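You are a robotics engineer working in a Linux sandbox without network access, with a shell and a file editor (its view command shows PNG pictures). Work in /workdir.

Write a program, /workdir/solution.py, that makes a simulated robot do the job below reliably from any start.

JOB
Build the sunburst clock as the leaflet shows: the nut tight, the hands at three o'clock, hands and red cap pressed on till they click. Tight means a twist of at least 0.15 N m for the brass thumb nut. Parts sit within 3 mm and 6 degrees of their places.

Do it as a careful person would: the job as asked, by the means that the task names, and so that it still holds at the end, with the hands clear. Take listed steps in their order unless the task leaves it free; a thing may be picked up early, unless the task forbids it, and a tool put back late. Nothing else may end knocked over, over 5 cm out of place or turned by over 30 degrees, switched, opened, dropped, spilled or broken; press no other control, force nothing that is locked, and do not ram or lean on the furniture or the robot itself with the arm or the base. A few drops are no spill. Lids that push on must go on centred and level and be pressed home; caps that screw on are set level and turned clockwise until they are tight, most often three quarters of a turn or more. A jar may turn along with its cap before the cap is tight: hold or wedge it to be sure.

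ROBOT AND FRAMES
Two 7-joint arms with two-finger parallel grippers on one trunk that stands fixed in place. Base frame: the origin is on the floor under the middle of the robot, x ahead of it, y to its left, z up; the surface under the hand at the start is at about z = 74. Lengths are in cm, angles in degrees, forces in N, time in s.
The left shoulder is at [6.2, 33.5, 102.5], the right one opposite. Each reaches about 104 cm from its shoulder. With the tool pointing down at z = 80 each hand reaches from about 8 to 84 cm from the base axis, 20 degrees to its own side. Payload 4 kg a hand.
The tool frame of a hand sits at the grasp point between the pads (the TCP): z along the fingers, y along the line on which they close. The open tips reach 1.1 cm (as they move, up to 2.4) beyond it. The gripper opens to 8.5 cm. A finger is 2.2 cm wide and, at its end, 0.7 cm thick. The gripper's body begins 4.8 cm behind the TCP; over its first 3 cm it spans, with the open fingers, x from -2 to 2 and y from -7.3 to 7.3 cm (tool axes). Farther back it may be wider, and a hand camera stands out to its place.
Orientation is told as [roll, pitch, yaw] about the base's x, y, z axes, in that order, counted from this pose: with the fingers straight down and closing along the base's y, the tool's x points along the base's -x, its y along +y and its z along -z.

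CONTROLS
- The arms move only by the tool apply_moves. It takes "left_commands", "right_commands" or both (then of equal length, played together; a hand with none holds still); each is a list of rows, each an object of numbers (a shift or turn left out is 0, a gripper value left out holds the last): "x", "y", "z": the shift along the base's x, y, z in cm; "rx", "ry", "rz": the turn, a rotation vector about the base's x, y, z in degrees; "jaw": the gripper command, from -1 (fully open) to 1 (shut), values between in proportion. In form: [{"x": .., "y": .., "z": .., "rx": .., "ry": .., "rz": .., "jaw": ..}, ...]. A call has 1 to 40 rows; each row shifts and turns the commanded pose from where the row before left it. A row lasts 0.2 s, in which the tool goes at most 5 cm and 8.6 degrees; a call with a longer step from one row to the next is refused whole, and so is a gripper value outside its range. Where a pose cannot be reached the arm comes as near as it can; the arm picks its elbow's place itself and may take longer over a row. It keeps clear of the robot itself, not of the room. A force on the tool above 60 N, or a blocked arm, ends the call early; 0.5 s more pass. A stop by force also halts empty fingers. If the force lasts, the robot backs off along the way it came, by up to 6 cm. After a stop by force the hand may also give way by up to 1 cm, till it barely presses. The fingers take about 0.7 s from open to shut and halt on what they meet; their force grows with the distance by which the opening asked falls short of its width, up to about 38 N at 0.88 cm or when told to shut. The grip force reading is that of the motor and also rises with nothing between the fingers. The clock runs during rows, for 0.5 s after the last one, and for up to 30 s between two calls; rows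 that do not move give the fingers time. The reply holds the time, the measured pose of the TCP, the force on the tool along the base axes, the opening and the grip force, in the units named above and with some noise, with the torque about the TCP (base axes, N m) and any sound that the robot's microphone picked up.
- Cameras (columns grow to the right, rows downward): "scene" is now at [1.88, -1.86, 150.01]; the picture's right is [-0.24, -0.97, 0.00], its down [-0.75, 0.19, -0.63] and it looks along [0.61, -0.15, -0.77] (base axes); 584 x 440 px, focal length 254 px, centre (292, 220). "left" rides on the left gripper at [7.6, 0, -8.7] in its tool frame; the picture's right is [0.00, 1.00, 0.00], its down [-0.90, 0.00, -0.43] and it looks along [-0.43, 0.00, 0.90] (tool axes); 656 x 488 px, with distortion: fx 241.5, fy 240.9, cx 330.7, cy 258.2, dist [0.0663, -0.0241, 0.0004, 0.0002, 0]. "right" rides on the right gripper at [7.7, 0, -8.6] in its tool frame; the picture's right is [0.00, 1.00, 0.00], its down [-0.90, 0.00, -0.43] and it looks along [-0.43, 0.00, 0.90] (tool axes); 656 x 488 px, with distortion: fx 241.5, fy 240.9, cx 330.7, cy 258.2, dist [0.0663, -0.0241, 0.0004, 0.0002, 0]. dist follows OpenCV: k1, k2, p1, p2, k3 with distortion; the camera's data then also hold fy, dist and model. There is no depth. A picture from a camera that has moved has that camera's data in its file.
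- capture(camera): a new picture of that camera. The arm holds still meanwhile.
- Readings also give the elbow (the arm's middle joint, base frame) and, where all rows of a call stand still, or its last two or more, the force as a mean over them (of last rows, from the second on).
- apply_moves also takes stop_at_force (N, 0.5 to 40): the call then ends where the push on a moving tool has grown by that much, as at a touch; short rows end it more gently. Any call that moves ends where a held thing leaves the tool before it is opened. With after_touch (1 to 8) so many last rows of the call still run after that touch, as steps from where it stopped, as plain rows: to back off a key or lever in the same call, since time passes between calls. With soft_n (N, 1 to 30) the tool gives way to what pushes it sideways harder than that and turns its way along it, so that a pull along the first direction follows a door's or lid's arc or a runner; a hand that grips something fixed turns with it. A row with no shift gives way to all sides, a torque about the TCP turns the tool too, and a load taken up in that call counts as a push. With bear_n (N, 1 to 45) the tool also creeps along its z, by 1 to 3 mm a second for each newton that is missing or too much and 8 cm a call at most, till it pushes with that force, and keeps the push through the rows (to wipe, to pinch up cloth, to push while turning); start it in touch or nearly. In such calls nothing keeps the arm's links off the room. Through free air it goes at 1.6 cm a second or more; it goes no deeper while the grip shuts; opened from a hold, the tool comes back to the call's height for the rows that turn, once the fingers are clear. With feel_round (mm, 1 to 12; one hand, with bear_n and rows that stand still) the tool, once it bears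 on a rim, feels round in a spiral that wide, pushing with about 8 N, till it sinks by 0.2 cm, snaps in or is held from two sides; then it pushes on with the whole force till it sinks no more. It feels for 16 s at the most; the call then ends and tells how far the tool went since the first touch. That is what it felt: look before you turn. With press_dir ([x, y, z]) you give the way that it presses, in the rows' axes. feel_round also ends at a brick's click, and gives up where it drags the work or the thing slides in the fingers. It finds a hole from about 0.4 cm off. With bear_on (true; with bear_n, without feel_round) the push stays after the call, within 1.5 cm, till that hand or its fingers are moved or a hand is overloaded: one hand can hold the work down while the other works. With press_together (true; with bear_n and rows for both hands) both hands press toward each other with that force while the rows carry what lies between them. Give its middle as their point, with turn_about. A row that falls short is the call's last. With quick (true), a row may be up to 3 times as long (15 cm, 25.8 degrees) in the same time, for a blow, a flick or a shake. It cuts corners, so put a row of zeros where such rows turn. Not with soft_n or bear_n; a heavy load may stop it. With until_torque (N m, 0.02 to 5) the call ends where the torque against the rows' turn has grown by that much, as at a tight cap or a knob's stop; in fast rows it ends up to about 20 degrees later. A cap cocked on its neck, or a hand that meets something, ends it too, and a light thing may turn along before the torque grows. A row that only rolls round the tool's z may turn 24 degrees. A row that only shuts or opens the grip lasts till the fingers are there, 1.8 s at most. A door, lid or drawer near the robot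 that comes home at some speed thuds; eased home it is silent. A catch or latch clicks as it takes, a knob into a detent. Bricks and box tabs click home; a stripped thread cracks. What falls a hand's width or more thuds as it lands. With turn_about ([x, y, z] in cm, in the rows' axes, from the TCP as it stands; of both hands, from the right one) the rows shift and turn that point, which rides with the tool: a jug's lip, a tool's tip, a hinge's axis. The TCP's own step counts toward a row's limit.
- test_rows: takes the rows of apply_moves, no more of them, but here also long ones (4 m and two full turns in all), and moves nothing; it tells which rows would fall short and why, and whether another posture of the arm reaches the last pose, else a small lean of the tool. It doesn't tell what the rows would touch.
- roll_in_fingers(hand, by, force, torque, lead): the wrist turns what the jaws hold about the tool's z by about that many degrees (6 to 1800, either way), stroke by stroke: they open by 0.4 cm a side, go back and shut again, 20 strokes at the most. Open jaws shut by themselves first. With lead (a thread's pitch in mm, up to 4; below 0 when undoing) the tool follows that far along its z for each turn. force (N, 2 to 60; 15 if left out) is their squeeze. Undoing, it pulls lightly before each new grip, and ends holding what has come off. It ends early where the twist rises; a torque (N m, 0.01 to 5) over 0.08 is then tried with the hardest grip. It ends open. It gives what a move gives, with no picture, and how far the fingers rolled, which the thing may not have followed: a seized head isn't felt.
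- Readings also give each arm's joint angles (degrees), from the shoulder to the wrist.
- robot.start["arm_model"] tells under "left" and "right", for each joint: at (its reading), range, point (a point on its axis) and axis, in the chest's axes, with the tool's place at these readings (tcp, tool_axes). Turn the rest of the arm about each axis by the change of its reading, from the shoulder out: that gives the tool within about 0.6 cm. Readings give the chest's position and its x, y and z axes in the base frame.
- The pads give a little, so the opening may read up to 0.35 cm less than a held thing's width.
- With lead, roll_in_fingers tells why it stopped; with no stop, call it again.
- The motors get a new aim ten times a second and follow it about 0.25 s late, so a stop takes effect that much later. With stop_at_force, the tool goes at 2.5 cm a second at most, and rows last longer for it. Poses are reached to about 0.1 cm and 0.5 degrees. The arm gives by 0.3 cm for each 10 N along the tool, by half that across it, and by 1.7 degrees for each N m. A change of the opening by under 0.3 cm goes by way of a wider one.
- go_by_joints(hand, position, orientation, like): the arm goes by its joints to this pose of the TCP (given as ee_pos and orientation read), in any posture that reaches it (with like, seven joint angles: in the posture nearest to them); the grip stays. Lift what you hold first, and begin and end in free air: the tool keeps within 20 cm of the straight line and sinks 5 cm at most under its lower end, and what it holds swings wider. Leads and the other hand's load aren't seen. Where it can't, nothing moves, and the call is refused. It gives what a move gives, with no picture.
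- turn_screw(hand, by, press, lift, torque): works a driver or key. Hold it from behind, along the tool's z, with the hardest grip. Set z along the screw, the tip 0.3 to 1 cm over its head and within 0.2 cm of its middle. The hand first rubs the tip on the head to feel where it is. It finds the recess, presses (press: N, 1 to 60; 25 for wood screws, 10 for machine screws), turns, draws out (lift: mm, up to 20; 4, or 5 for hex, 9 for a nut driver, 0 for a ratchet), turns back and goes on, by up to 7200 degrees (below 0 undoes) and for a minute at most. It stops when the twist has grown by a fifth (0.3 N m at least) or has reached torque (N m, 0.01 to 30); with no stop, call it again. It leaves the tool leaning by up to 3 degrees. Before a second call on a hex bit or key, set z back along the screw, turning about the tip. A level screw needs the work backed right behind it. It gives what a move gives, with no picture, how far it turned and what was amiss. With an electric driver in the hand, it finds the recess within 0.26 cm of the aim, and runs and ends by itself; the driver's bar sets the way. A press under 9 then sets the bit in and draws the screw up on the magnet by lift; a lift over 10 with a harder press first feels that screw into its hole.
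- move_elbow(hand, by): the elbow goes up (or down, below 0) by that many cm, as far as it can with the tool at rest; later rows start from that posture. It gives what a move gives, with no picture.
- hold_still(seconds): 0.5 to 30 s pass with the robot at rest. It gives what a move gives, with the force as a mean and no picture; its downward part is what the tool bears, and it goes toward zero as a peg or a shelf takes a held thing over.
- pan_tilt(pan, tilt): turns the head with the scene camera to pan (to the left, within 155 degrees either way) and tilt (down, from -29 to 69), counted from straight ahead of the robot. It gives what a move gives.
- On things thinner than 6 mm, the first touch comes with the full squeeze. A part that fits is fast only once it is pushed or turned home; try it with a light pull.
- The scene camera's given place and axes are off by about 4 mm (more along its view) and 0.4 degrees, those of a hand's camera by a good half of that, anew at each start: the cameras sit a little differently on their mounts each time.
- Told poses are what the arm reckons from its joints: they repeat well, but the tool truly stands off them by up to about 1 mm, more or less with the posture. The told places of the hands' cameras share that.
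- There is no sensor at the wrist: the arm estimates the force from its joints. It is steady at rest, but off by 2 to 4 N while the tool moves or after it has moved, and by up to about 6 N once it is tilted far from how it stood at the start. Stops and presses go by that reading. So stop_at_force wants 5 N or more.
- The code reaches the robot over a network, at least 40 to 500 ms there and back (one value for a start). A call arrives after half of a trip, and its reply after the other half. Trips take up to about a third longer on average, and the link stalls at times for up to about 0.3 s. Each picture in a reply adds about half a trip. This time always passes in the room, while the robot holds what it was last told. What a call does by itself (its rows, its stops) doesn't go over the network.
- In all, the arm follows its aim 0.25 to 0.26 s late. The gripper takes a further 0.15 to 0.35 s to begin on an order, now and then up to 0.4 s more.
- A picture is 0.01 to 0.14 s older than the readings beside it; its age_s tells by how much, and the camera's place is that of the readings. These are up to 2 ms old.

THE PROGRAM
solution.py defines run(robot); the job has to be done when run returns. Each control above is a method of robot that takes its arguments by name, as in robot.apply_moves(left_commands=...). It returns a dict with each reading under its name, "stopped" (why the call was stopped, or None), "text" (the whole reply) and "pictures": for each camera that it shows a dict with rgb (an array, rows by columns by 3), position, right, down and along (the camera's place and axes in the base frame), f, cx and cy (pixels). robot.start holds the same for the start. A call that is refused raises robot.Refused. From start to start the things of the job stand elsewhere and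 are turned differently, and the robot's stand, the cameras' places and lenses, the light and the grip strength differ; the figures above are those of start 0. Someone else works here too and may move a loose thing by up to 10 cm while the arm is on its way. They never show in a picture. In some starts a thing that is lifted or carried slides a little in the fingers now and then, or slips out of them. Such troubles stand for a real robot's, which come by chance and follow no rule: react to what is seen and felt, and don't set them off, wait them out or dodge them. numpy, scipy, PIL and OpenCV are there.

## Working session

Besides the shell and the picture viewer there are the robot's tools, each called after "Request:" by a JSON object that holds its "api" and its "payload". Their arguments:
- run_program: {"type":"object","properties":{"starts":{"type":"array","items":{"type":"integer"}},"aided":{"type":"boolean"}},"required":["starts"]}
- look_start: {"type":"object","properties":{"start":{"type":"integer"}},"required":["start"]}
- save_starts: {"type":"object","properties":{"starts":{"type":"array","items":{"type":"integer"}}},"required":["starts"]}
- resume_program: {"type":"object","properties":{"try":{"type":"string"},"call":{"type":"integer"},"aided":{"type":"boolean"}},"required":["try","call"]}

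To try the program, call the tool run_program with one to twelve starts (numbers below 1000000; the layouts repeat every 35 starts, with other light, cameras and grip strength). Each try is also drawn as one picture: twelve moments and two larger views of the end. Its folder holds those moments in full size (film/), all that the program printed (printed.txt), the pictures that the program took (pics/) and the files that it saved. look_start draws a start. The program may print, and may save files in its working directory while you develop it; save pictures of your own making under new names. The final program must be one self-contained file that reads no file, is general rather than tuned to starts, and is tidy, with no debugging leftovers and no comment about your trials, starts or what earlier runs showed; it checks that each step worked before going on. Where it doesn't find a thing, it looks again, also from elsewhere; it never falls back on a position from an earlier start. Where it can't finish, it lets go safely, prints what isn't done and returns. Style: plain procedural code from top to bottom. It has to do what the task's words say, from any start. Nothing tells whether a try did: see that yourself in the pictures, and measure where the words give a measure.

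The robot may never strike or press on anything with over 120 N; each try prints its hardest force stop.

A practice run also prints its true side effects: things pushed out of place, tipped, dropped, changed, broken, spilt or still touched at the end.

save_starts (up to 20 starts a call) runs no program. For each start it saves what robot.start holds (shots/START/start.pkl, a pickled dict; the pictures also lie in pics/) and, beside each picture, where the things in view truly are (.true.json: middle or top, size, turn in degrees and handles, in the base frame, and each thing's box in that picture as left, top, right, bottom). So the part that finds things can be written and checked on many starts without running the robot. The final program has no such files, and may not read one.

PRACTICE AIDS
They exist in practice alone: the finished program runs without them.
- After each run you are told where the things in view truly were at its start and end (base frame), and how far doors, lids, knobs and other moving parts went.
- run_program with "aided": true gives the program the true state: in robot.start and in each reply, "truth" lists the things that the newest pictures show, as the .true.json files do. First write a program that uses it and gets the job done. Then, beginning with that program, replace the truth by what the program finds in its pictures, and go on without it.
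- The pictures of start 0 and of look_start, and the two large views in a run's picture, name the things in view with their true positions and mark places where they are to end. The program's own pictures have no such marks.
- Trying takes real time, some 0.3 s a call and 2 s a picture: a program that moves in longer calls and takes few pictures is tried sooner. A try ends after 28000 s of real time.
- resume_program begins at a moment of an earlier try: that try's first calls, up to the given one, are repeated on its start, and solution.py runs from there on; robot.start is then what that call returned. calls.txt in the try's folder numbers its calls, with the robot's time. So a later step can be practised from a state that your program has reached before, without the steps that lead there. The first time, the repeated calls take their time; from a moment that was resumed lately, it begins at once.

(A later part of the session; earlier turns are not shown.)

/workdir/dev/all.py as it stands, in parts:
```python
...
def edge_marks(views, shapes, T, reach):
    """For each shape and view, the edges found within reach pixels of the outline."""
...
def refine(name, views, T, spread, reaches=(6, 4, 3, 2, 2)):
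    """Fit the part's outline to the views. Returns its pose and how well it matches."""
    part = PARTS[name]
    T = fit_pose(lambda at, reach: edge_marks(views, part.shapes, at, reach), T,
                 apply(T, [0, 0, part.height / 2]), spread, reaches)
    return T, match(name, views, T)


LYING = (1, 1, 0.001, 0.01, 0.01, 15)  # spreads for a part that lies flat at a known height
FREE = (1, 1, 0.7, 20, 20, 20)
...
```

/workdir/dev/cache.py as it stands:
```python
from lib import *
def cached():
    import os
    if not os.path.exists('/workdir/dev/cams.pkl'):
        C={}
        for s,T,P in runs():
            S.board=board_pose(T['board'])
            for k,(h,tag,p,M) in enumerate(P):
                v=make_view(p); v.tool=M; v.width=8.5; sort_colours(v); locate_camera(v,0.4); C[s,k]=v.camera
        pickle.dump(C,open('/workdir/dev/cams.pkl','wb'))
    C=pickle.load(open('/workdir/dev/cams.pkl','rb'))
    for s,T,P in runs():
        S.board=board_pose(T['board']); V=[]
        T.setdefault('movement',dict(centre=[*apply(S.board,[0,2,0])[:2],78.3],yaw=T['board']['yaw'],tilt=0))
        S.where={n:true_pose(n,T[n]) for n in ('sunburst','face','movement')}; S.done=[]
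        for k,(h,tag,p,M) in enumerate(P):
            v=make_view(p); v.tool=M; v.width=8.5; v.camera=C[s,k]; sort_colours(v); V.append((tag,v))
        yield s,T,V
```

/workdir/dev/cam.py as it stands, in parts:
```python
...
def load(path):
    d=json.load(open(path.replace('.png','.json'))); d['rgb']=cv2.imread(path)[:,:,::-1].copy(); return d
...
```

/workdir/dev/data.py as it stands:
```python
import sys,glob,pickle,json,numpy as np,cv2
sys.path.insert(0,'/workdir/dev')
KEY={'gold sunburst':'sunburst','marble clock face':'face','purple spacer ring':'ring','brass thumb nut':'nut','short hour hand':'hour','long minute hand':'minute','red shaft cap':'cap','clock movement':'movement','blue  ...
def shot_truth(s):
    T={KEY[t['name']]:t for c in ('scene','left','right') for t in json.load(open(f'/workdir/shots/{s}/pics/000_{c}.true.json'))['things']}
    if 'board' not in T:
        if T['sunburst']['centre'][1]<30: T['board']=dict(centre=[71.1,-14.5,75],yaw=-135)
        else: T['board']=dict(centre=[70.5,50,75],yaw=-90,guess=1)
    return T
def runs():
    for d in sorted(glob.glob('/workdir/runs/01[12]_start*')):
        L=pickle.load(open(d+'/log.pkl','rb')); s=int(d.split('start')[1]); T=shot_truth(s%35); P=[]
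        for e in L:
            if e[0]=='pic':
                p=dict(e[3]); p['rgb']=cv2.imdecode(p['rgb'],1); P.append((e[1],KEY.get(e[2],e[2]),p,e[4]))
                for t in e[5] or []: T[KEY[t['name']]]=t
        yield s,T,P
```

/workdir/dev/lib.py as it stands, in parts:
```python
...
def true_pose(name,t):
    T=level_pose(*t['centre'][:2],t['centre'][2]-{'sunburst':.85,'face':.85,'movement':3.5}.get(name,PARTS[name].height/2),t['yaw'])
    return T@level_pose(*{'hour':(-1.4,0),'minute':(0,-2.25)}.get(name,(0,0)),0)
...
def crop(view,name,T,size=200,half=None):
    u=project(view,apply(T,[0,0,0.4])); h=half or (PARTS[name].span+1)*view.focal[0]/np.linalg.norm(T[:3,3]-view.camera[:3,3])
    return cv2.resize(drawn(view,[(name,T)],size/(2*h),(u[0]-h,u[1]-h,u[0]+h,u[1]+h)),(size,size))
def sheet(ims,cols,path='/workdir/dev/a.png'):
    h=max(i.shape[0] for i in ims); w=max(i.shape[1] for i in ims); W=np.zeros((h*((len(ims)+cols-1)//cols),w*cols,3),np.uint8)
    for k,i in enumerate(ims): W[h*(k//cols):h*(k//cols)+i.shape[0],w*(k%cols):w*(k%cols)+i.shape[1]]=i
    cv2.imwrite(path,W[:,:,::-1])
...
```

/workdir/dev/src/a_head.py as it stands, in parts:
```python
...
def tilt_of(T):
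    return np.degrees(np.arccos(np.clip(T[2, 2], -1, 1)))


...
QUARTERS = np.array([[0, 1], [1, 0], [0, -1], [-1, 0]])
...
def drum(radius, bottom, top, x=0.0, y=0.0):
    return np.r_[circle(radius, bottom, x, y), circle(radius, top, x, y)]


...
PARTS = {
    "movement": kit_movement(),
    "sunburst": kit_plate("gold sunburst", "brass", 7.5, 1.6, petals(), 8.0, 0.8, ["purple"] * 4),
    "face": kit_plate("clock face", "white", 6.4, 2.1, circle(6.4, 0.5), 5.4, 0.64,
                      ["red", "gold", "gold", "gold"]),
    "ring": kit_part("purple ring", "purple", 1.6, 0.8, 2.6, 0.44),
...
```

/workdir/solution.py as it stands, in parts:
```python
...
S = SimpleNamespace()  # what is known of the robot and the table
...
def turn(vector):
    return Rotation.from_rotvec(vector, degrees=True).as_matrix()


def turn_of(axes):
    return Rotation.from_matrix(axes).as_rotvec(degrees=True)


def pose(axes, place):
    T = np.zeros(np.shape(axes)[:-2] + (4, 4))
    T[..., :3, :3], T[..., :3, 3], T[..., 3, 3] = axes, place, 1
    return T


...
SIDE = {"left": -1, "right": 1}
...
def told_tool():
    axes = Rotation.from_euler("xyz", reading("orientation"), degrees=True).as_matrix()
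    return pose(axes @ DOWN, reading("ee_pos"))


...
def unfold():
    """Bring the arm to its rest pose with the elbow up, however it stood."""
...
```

```bash
cd /workdir; sed -n '/bring nut/,$p' runs/013_start14/log.txt | cut -c1-220 | head -64
```

```text
120   223 bring nut True
126   235     measure -> [62.64  6.5  75.25] yaw -116.6 tilt 0.0 | true [62.6, 6.5, 75.2] -40.0 0 err [ 0.04 -0.    0.05] q 0.66
126   235     plan -> left lean 0 roll 91 seat
131   244     take_hold -> w 2.31 q 0.58 drift [0.07 0.01 0.02]
132   244     check_load -> [62.51  6.51 75.23] yaw -109.0 tilt 0.0 | true [62.6, 6.5, 75.3] -40.0 1 err [-0.09  0.01 -0.07] q 0.63 h [-0.05 -0.    2.58] d [ 0.03  0.02 -0.  ]
134   251     check_load -> [62.44 39.98 82.66] yaw -116.7 tilt 0.2 | true [62.5, 40.0, 82.7] -51.0 0 err [-0.06 -0.02 -0.04] q 0.60 h [-0.04  0.01  2.58] d [0.01 0.   0.01]
136   252     check_load -> [62.6  40.04 82.68] yaw -119.5 tilt 0.2 | true [62.6, 40.0, 82.7] -55.0 1 err [-0.    0.04 -0.02] q 0.48 h [-0.04  0.01  2.58] d [ 0.01  0.01 -0.01]
138   254     check_load -> [62.46 39.93 82.77] yaw -119.4 tilt 0.4 | true [62.5, 40.0, 82.7] -55.0 1 err [-0.04 -0.07  0.07] q 0.53 h [-0.04  0.    2.58] d [-0.01 -0.01  0.02]
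140   256   ~ apply_moves stopped in row 17 (left hand): the force on the tool changed by as much as was asked; the commanded pose now lies on the row's line, as far along as the tool got None  [62.54, 40.03, 81.55] F [0
140   260     lower -> gap 2.29 z 78.99
140   260   tighten
141   260     ~ roll_in_fingers None None 720.0 [62.49, 40.04, 81.44] F [1.1, -0.6, -0.1] M [-0.11, 0.12, -0.11] w 3.53
144   310     ~ roll_in_fingers None None 720.0 [62.47, 39.99, 81.27] F [1.0, -0.5, -1.2] M [-0.06, 0.06, -0.06] w 3.53
147   370     ~ roll_in_fingers None None 720.0 [62.39, 39.91, 81.1] F [-0.2, 0.5, 0.2] M [-0.31, 0.01, 0.19] w 3.53
150   430     ~ roll_in_fingers the twist at the wrist rose to the torque asked for None 2.0 [62.55, 40.03, 81.14] F [0.3, 0.1, -0.3] M [0.12, -0.02, -0.19] w 3.53
154   444     ~ apply_moves stopped in row 7 (left hand): the torque grew by the amount asked; the commanded pose is now the measured one None  [62.55, 40.03, 81.14] F [0.1, 0.5, 0.4] M [-0.09, -0.17, -0.08] w 2.38
162   461     is_seated -> False [62.47 40.07 78.68] yaw -102.8 tilt 0.0 | true [62.5, 40.0, 78.7] -73.0 0 err [-0.03  0.07 -0.02] q 0.44
162   461 bring nut True
168   472     measure -> [62.49 40.02 78.85] yaw -128.6 tilt 28.4 | true [62.5, 40.0, 78.7] -73.0 0 err [-0.01  0.02  0.15] q 0.64
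168   472     plan -> left lean 0 roll 124 seat
173   481     take_hold -> w 2.31 q 0.56 drift [ 0.01 -0.03 -0.01]
174   481     check_load -> [62.59 39.86 78.84] yaw -104.7 tilt 28.4 | true [62.5, 40.0, 78.7] -72.0 0 err [ 0.09 -0.14  0.14] q 0.57 h [0.04 0.1  2.72] d [-0.01 -0.01 -0.  ]
175   481   ~ apply_moves stopped in row 7 (left hand): the force on the tool changed by as much as was asked; the commanded pose now lies on the row's line, as far along as the tool got None  [61.93, 39.22, 80.86] F [-1
175   484     lower -> gap 1.67 z 78.37
175   484   tighten
176   484     ~ roll_in_fingers the twist at the wrist rose to the torque asked for None 2.0 [61.92, 39.28, 80.93] F [1.1, 0.1, 0.3] M [-0.22, 0.23, -0.06] w 3.56
180   499     ~ apply_moves stopped in row 4 (left hand): the torque grew by the amount asked; the commanded pose is now the measured one None  [62.49, 39.97, 80.9] F [1.6, 0.7, -0.2] M [-0.27, 0.34, 0.07] w 2.38
188   514     is_seated -> False [62.5  40.06 78.7 ] yaw -103.2 tilt 0.0 | true [62.5, 40.0, 78.7] -74.0 0 err [ 0.    0.06 -0.  ] q 0.41
188   514 bring nut True
194   525     measure -> [62.53 39.99 78.89] yaw -121.7 tilt 32.5 | true [62.5, 40.0, 78.7] -74.0 0 err [ 0.03 -0.01  0.19] q 0.63
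194   525     plan -> left lean 0 roll 111 seat
199   533     take_hold -> w 2.31 q 0.53 drift [ 0.01 -0.02  0.01]
200   533     check_load -> [62.68 39.89 78.87] yaw -111.4 tilt 32.5 | true [62.7, 40.0, 78.8] -73.0 2 err [-0.02 -0.11  0.07] q 0.56 h [-0.16  0.08  2.73] d [-0.02 -0.02  0.01]
201   533   ~ apply_moves stopped in row 7 (left hand): the force on the tool changed by as much as was asked; the commanded pose now lies on the row's line, as far along as the tool got None  [62.16, 39.2, 80.9] F [0.4,
201   536     lower -> gap 1.65 z 78.35
201   536   tighten
202   536     ~ roll_in_fingers the grip shut on nothing None 31.0 [61.9, 38.91, 81.96] F [0.4, 1.3, 1.0] M [-0.17, 0.32, 0.03] w 0.56
205   556     ~ roll_in_fingers None None 720.0 [62.51, 40.0, 82.22] F [0.2, -0.4, 0.6] M [0.01, 0.1, 0.05] w 1.29
208   606     ~ roll_in_fingers None None 720.0 [62.52, 39.99, 82.26] F [0.9, -0.3, -0.3] M [-0.13, 0.1, 0.07] w 1.29
211   668     ~ roll_in_fingers None None 720.0 [62.49, 40.05, 82.58] F [-0.6, -0.7, -0.7] M [-0.21, -0.09, -0.22] w 1.29
214   728     ~ roll_in_fingers None None 720.0 [62.53, 39.96, 82.71] F [0.0, 1.0, 0.4] M [-0.21, -0.1, -0.01] w 1.29
217   789     ~ roll_in_fingers None None 720.0 [62.43, 40.03, 82.73] F [-0.5, 0.2, 0.3] M [-0.08, -0.25, 0.05] w 1.29
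219   849     TROUBLE the thumb nut does not get tight
219   849 recover
221   852 bring nut True
227   861     measure -> [62.52 39.97 78.83] yaw -100.1 tilt 144.1 | true [62.5, 40.0, 78.7] -88.0 0 err [ 0.02 -0.03  0.13] q 0.64
227   861   TROUBLE the thumb nut cannot be grasped where it lies
227   861 recover
229   865 bring nut True
235   875     measure -> [62.49 39.99 78.88] yaw -120.6 tilt 30.7 | true [62.5, 40.0, 78.7] -88.0 0 err [-0.01 -0.01  0.18] q 0.62
235   875     plan -> left lean 0 roll 112 seat
240   885     take_hold -> w 2.38 q 0.47 drift [-0.02 -0.03 -0.01]
241   885     check_load -> [62.58 39.9  78.89] yaw -105.4 tilt 30.7 | true [62.5, 40.0, 78.7] -88.0 1 err [ 0.08 -0.1   0.19] q 0.58 h [-0.08  0.11  2.66] d [-0.02  0.    0.01]
242   885   ~ apply_moves stopped in row 5 (left hand): the force on the tool changed by as much as was asked; the commanded pose now lies on the row's line, as far along as the tool got None  [62.1, 39.14, 80.86] F [0.6
242   887     lower -> gap 1.75 z 78.45
242   887   tighten
243   887     ~ roll_in_fingers the twist at the wrist rose to the torque asked for None 1.0 [62.12, 39.09, 80.91] F [1.5, 0.1, -0.1] M [0.05, 0.11, 0.2] w 3.6
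247   903     ~ apply_moves stopped in row 13 (left hand): the torque grew by the amount asked; the commanded pose is now the measured one None  [62.54, 40.05, 80.95] F [0.4, 0.6, 0.2] M [-0.16, -0.04, 0.04] w 2.31
255   922     is_seated -> False [62.49 40.06 78.64] yaw -103.9 tilt 0.0 | true [62.5, 40.0, 78.7] -89.0 0 err [-0.01  0.06 -0.06] q 0.44
255   922 bring nut True
261   933     measure -> [62.48 40.01 78.79] yaw -133.3 tilt 30.1 | true [62.5, 40.0, 78.7] -89.0 0 err [-0.02  0.01  0.09] q 0.63
261   933     plan -> left lean 0 roll 126 seat
266   943     take_hold -> w 2.31 q 0.66 drift [-0.01 -0.   -0.01]
267   943     check_load -> [62.4  40.01 78.79] yaw -133.1 tilt 30.1 | true [62.5, 40.0, 78.7] -88.0 0 err [-0.1   0.01  0.09] q 0.58 h [-0.   -0.07  2.71] d [-0.04 -0.03  0.  ]
```

```bash
cd /workdir/dev; cat src/[a-y]_*.py > ../solution.py; cat >> ../solution.py <<'E'


def run(robot):
    vars(S).update(robot=robot, reply=robot.start, where={}, done=[], load=None, lens={}, mount={}, bias={}, drift={})
    for S.hand in SIDE:
        S.bias[S.hand] = S.drift[S.hand] = np.eye(4); unfold()
    S.hand='right'; S.reply=robot.hold_still(seconds=3)
    aim=told_tool()
    def err(): 
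        E=told_tool(); return '%s %s'%((100*(E-aim)[:3,3]).round().astype(int),(10*turn_of(E[:3,:3]@aim[:3,:3].T)).round().astype(int))
    for d,n in (([2.5,2,-1,0,0,5],10),([0,0,-1,0,0,0],3),([.1,0,0,0,0,0],1),([0,-.1,0,0,0,1],1),([0,-1.5,0,0,0,4],10),([0,0,1,0,0,0],1),([-.2,.2,0,0,0,0],1),([0,0,-.25,0,0,0],8),([0,1.5,0,0,0,-4],10)):
        S.reply=robot.apply_moves(right_commands=[dict(zip(('x','y','z','rx','ry','rz'),map(float,d)))]*n)
        aim=pose(turn(np.array(d[3:])*n)@aim[:3,:3],aim[:3,3]+np.array(d[:3])*n); out=[err()]
        for t in (0.5,0.5,1,2):
            S.reply=robot.hold_still(seconds=t); out.append(err())
        print(d,n,' | '.join(out))
E
```

```text
(no output)
```

Request:
{"api": "run_program", "payload": {"starts": [0], "aided": true}}

```text
start 0: the program ran to its end; ended at 91 s after 48 calls; force stops 0; side effects: none; picture: runs/014_start0/film.png
truly, at the start (base frame, cm): gold sunburst middle [95.5, 4.6, 75.7], turned -52.0 degrees; marble clock face middle [62.1, -37.1, 75.7], turned 148.0 degrees; purple spacer ring middle [45.7, -18.7, 75.2], turned -41.0 degrees; brass thumb nut middle [44.1, -36.9, 75.2], turned 71.0 degrees; short hour hand middle [54.6, -16.7, 75.2], turned -58.0 degrees; long minute hand middle [47.5, -27.1, 75.2], turned -135.0 degrees; red shaft cap middle [39.1, -23.3, 75.4], turned -47.0 degrees; clock leaflet middle [87.8, -41.2, 87.3], turned -138.0 degrees; clock movement middle [72.5, -15.9, 78.3], turned -135.0 degrees; blue project board middle [71.1, -14.5, 75.0], turned -135.0 degrees
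truly, at the end (base frame, cm): gold sunburst middle [95.5, 4.6, 75.7], turned -52.0 degrees; marble clock face middle [62.1, -37.1, 75.7], turned 148.0 degrees; purple spacer ring middle [45.7, -18.7, 75.2], turned -41.0 degrees; brass thumb nut middle [44.1, -36.9, 75.2], turned 71.0 degrees; short hour hand middle [54.6, -16.7, 75.2], turned -58.0 degrees; long minute hand middle [47.5, -27.1, 75.2], turned -135.0 degrees; red shaft cap middle [39.1, -23.3, 75.4], turned -47.0 degrees; clock movement middle [72.5, -15.9, 78.3], turned -135.0 degrees; blue project board middle [71.1, -14.5, 75.0], turned -135.0 degrees; clock leaflet middle [87.8, -41.2, 87.3], turned -138.0 degrees
[2.5, 2, -1, 0, 0, 5] 10 [8 3 0] [-4  2  2] | [6 3 4] [-4  0  1] | [6 3 3] [-4  0  1] | [6 3 3] [-4  0  1] | [6 3 3] [-4  0  1]
[0, 0, -1, 0, 0, 0] 3 [ 6 -5  6] [-3  1  1] | [ 6 -5  8] [-4  0  1] | [ 6 -5  7] [-4  0  1] | [ 6 -5  7] [-4  0  1] | [ 6 -5  7] [-4  0  1]
[0.1, 0, 0, 0, 0, 0] 1 [9 1 7] [-4  0  1] | [ 5 -4  2] [-4  0  1] | [ 5 -4  2] [-4  0  1] | [ 5 -4  2] [-4  0  1] | [ 5 -4  2] [-4  0  1]
[0, -0.1, 0, 0, 0, 1] 1 [ 4 -5  0] [-4  0  1] | [ 4 -4  1] [-4  0  1] | [ 4 -3  1] [-4  0  1] | [ 4 -4  1] [-4  0  1] | [ 4 -4  1] [-4  0  1]
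[0, -1.5, 0, 0, 0, 4] 10 [10  3  2] [ 0 -1  2] | [ 8 -4  5] [-1 -1  0] | [ 8 -4  4] [-1 -1  0] | [ 8 -4  4] [-1 -1  0] | [ 8 -4  4] [-1 -1  0]
[0, 0, 1, 0, 0, 0] 1 [ 3 -2 10] [-1 -1  1] | [ 3 -3  5] [-1 -1  0] | [ 3 -3  6] [-1 -1  0] | [ 3 -3  6] [-1 -1  0] | [ 3 -3  6] [-1 -1  0]
[-0.2, 0.2, 0, 0, 0, 0] 1 [9 2 5] [-1 -1  1] | [ 9 -1  3] [-1 -1  0] | [10 -1  4] [-1 -1  0] | [10 -1  4] [-1 -1  0] | [10 -1  4] [-1 -1  0]
[0, 0, -0.25, 0, 0, 0] 8 [10 -7  9] [-1 -1  0] | [ 9 -6  9] [-1 -1  0] | [ 9 -6  9] [-1 -1  0] | [ 9 -6  9] [-1 -1  0] | [10 -6  9] [-1 -1  0]
[0, 1.5, 0, 0, 0, -4] 10 [1 1 6] [-2  0  0] | [1 1 7] [-2  0  1] | [1 1 6] [-2  0  1] | [1 1 6] [-2  0  1] | [1 1 6] [-2  0  1]
```

```bash
cd /workdir; sed -n '229,234p' runs/013_start0/calls.txt | cut -c1-200; cat > solution.py <<'E'
import numpy as np
def run(robot):
    def go(rows,tag,**k):
        r=robot.apply_moves(right_commands=rows,**k); print(tag,r['right_ee_pos'],r['right_orientation'],r['right_force'],r['t'],r['stopped'],r.get('heard'),{k:v for k,v in r.items() if not k.startswith(('left','right','chest','head','t','stopped','pictures'))}); return r
    for dx,dy in ((0.25,0),(0,0.3),(-0.2,-0.2)):
        r=go([{}]*2,'s'); p=np.array(r['right_ee_pos'])
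        go([{'x':72.43+dx-p[0],'y':-15.87+dy-p[1],'z':84.9-p[2]},{}],'over')
        go([{'z':-0.25}]*6,'down',stop_at_force=8)
        r=go([{}]*3,'feel',bear_n=2 if dy<0 else 4,feel_round=4)
        t=[t for t in robot.capture(camera='right')['truth'] if 'minute' in t['name']]; print(t[0]['centre'],t[0]['yaw'],t[0]['tilt'])
        if r['right_ee_pos'][2]<83.1: break
        go([{'z':84.9-r['right_ee_pos'][2]},{}],'up')
E
```

```text
229 553.9 s capture
230 559.4 s apply_moves
231 559.5 s capture
232 561.5 s apply_moves
233 565.5 s apply_moves
234 566.9 s apply_moves
```

Request:
{"api": "resume_program", "payload": {"try": "013_start0", "call": 231, "aided": true}}

```text
start 0: the program ran to its end; ended at 569 s after 5 calls; force stops 0; side effects: clock minute is still touched; picture: runs/015_start0/film.png
truly, at the start (base frame, cm): gold sunburst middle [95.5, 4.6, 75.7], turned -52.0 degrees; marble clock face middle [62.1, -37.1, 75.7], turned 148.0 degrees; purple spacer ring middle [45.7, -18.7, 75.2], turned -41.0 degrees; brass thumb nut middle [44.1, -36.9, 75.2], turned 71.0 degrees; short hour hand middle [54.6, -16.7, 75.2], turned -58.0 degrees; long minute hand middle [47.5, -27.1, 75.2], turned -135.0 degrees; red shaft cap middle [39.1, -23.3, 75.4], turned -47.0 degrees; clock leaflet middle [87.8, -41.2, 87.3], turned -138.0 degrees; clock movement middle [72.5, -15.9, 78.3], turned -135.0 degrees; blue project board middle [71.1, -14.5, 75.0], turned -135.0 degrees
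truly, at the end (base frame, cm): gold sunburst middle [72.4, -15.8, 77.3], turned -137.0 degrees; marble clock face middle [72.4, -15.9, 77.8], turned -137.0 degrees; purple spacer ring middle [72.4, -15.9, 77.8], turned -44.0 degrees; brass thumb nut middle [72.4, -15.9, 78.7], turned 56.0 degrees; short hour hand middle [71.5, -16.9, 79.8], turned -135.0 degrees; long minute hand middle [74.0, -17.5, 80.7], turned -135.0 degrees; red shaft cap middle [39.1, -23.3, 75.4], turned -47.0 degrees; clock movement middle [72.4, -15.9, 78.3], turned -135.0 degrees; blue project board middle [71.1, -14.5, 75.0], turned -135.0 degrees; clock leaflet middle [87.8, -41.2, 87.3], turned -138.0 degrees
s [72.44, -15.77, 84.84] [0.2, 0.1, 135.4] [0.1, -0.1, -1.3] 560.5 None None {}
over [72.64, -15.95, 84.84] [0.2, 0.0, 135.3] [0.2, -0.6, -1.9] 561.5 None None {}
down [72.72, -15.88, 84.36] [-0.1, 0.2, 135.3] [-1.4, -1.2, -0.8] 563.5 stopped in row 6 (right hand): the force on the tool changed by as much as was asked; the commanded pose now lies on the row's line, as far along as the tool got None {}
feel [72.4, -15.88, 82.92] [-0.1, 0.5, 135.3] [0.4, -1.7, -0.4] 569.0 stopped in row 3 (right hand): it sank and bears again, or is held from two sides; the commanded pose is now the measured one snap {'heard': 'snap'}
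[74.0, -17.5, 80.7] -135.0 0
```

```bash
cd /workdir/dev; cat > t13.py <<'E'
from cache import *
D=[]
for s,T,V in cached():
    G=true_pose('sunburst',T['sunburst']); G[2,3]=74.8; vs=[v for tag,v in V if tag=='sunburst']
    G,q=refine('sunburst',vs,G,LYING); D.append((s,G,vs,S.board,dict(S.where)))
pickle.dump(D,open('sun.pkl','wb'))
for s,G,vs,S.board,S.where in D:
    out=[]
    for v in vs:
        E,q=refine('sunburst',[v],G,FREE); out.append('%s t%.1f q%.2f'%((E-G)[:3,3].round(2),tilt_of(E),q))
    # mean signed gap per shape in cm
    g=[]
    for v in vs:
        m=edge_marks([v],PARTS['sunburst'].shapes,G,3)
        g.append([round(float(np.average(gap,weights=w+1e-9)),2) for *_,gap,w in m])
    print(s,out,g)
ims=[crop(v,'sunburst',G,750) for s,G,vs,_,_ in D[3:5] for v in vs[:1]]; sheet(ims,2)
E
python3 t13.py
```

```text
1 ['[-0.01  0.01 -0.14] t0.5 q0.70', '[ 0.01 -0.01 -0.14] t0.3 q0.69'] [[-0.32, 0.49, -0.88, -1.03, -1.13, -0.82, 0.45], [-0.33, 0.59, -0.84, -1.14, -0.88, -0.64, 0.51]]
2 ['[ 0.05  0.   -0.13] t0.2 q0.60', '[ 0.04 -0.04 -0.13] t0.5 q0.64'] [[-0.1, 0.67, -0.85, -0.57, -1.27, -0.61, 0.78], [-0.15, 0.72, -0.9, -1.03, -0.96, -1.0, 0.72]]
26 ['[-0.01  0.01 -0.18] t0.4 q0.71', '[ 0.01 -0.01 -0.18] t0.5 q0.70'] [[-0.37, 0.42, -1.0, -0.93, -0.91, -0.86, 0.21], [-0.36, 0.35, -1.11, -0.91, -0.68, -0.57, 0.27]]
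4 ['[ 0.07  0.   -0.19] t0.5 q0.63', '[ 0.08 -0.05 -0.26] t0.8 q0.63'] [[-0.32, 0.52, -0.69, -0.95, -0.83, -1.51, 0.6], [-0.27, 0.49, -0.65, -1.25, -0.96, -0.94, 0.54]]
35 ['[ 0.08  0.   -0.2 ] t0.4 q0.66', '[ 0.06 -0.04 -0.19] t0.4 q0.66'] [[-0.29, 0.45, -0.93, -1.25, -1.07, -0.92, 0.47], [-0.27, 0.52, -1.29, -0.91, -1.23, -0.81, 0.43]]
40 ['[-0.01  0.02 -0.18] t0.6 q0.66', '[-0.   -0.01 -0.19] t0.7 q0.68'] [[-0.39, 0.19, -1.09, -1.1, -1.22, -0.7, 0.21], [-0.38, 0.4, -0.93, -0.68, -0.95, -1.02, 0.24]]
41 ['[ 0.06  0.03 -0.26] t0.6 q0.67', '[ 0.06  0.04 -0.27] t0.6 q0.67'] [[-0.47, 0.41, -1.15, -0.13, -1.06, -0.59, 0.34], [-0.47, 0.4, -1.15, -0.16, -1.06, -0.53, 0.33]]
53 ['[ 0.07  0.01 -0.21] t0.5 q0.70', '[ 0.05 -0.04 -0.2 ] t0.3 q0.69'] [[-0.37, 0.34, -0.8, -0.74, -1.27, -0.62, 0.33], [-0.33, 0.33, -0.78, -1.07, -1.03, -0.68, 0.28]]
56 ['[ 0.06  0.01 -0.2 ] t0.5 q0.67', '[ 0.05 -0.04 -0.22] t0.4 q0.67'] [[-0.36, 0.37, -0.79, -0.76, -1.32, -0.65, 0.36], [-0.34, 0.35, -0.83, -1.17, -0.88, -0.65, 0.34]]
59 ['[ 0.14 -0.   -0.26] t0.6 q0.66', '[ 0.09 -0.05 -0.19] t0.3 q0.66'] [[-0.31, 0.37, -1.13, -1.27, -0.9, -0.72, 0.52], [-0.3, 0.46, -0.88, -0.77, -0.84, -1.16, 0.46]]
60 ['[-0.    0.02 -0.14] t0.4 q0.69', '[ 0.01 -0.02 -0.16] t0.8 q0.68'] [[-0.26, 0.4, -0.88, -1.03, -0.76, -0.61, 0.39], [-0.35, 0.47, -0.78, -0.6, -0.99, -1.03, 0.4]]
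65 ['[-0.    0.01 -0.13] t0.5 q0.68', '[ 0.   -0.01 -0.14] t0.5 q0.67'] [[-0.26, 0.51, -0.81, -0.97, -0.98, -0.83, 0.43], [-0.27, 0.47, -1.0, -0.81, -0.65, -0.87, 0.41]]
```

View /workdir/dev/a.png

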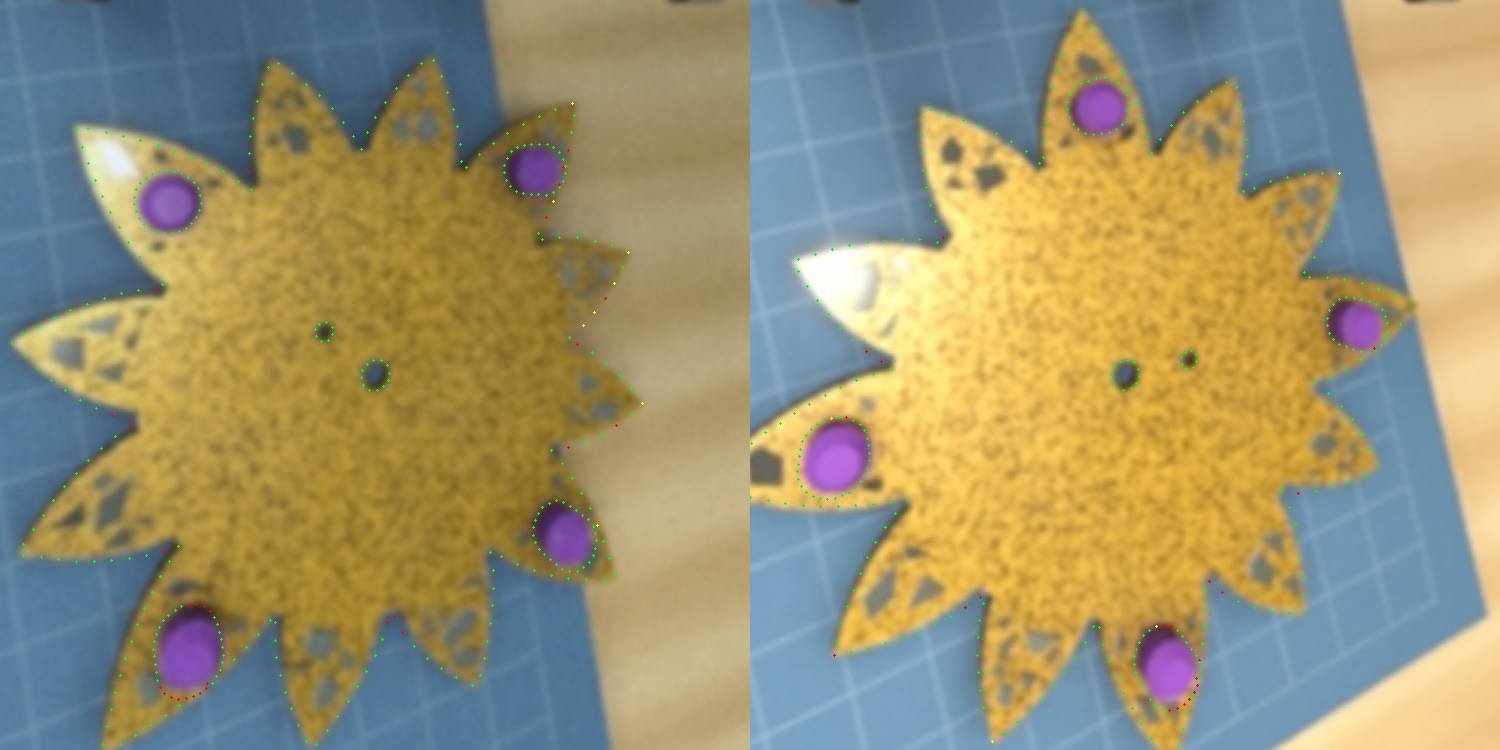

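```bash
cd /workdir/dev; cat > t14.py <<'E'
from lib import *
from scipy.optimize import minimize
D=pickle.load(open('sun.pkl','rb'))
def shapes(p):
    r0,ls,ll,hw,ex,sr,sh,ring=p
    t = np.linspace(0, 1, 7); rim = []
    for i in range(12):
        along, half = r0 + t * ((ls if i % 3 else ll)-r0), hw * (1 - t ** ex)
        rim.append(np.c_[np.r_[along, along[-2:0:-1]], np.r_[-half, half[-2:0:-1]], np.full(12, 0.5)] @ turn([0, 0, 30 * i]).T)
    return [('flat','brass',np.vstack(rim))],[('solid','purple',drum(sr,0.5,sh,*s)) for s in ring*QUARTERS]
def cost(p,k):
    c=n=0
    for s,G,vs,S.board,S.where in D:
        for *_,gap,w in edge_marks(vs,shapes(p)[k],G,3): c+=(w*np.exp(-0.5*(gap/0.7)**2)).sum(); n+=len(w)
    return -c/n
p=np.array([6.4,9.8,11,1.7,1.7,0.8,1.5,8.0])
for k,idx in ((0,[0,1,2,3,4]),(1,[5,6,7])):
    def f(x):
        q=p.copy(); q[idx]+=x; return cost(q,k)
    n=len(idx); r=minimize(f,np.zeros(n),method='Nelder-Mead',options=dict(initial_simplex=np.r_[np.zeros((1,n)),-0.1*np.eye(n)],xatol=0.005,fatol=1e-4)); print(f(np.zeros(n)),r.fun); p[idx]+=r.x
print(p.round(3))
P=PARTS['sunburst']; a,b=shapes(p); P.shapes=a+b+[s for s in P.shapes if s[0]=='hole']
for s,G,vs,S.board,S.where in D:
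    print(s,['%s t%.1f q%.2f'%((E-G)[:3,3].round(2),tilt_of(E),q) for E,q in (refine('sunburst',[v],G,FREE) for v in vs)])
E
python3 t14.py
```

```text
-0.4363395592497309 -0.6208576012631456
-0.4487883364653116 -0.8550275955394496
[ 6.236  9.779 11.173  1.441  2.21   0.755  1.356  7.924]
1 ['[-0.01 -0.    0.01] t0.2 q0.82', '[-0.   -0.01  0.02] t0.1 q0.82']
2 ['[-0.01  0.02  0.06] t0.2 q0.67', '[-0.02  0.01  0.07] t0.4 q0.73']
26 ['[ 0.  0. -0.] t0.1 q0.82', '[ 0.01 -0.01  0.01] t0.1 q0.81']
4 ['[-0.    0.01 -0.01] t0.1 q0.75', '[-0.01 -0.01 -0.01] t0.1 q0.74']
35 ['[-0.    0.01 -0.  ] t0.1 q0.80', '[-0.01 -0.   -0.  ] t0.0 q0.78']
40 ['[0.   0.01 0.  ] t0.0 q0.78', '[ 0.01 -0.    0.  ] t0.1 q0.82']
41 ['[-0.01 -0.    0.01] t0.4 q0.80', '[-0.01 -0.    0.01] t0.3 q0.79']
53 ['[-0.01  0.01  0.  ] t0.2 q0.81', '[-0.01 -0.    0.  ] t0.1 q0.82']
56 ['[-0.01  0.01 -0.01] t0.2 q0.80', '[-0.02 -0.    0.  ] t0.2 q0.81']
59 ['[0.01 0.01 0.01] t0.0 q0.77', '[ 0.01 -0.   -0.  ] t0.1 q0.77']
60 ['[0.01 0.01 0.02] t0.1 q0.82', '[ 0.01 -0.    0.01] t0.2 q0.81']
65 ['[0.   0.   0.03] t0.2 q0.81', '[ 0.01 -0.    0.02] t0.1 q0.81']
```

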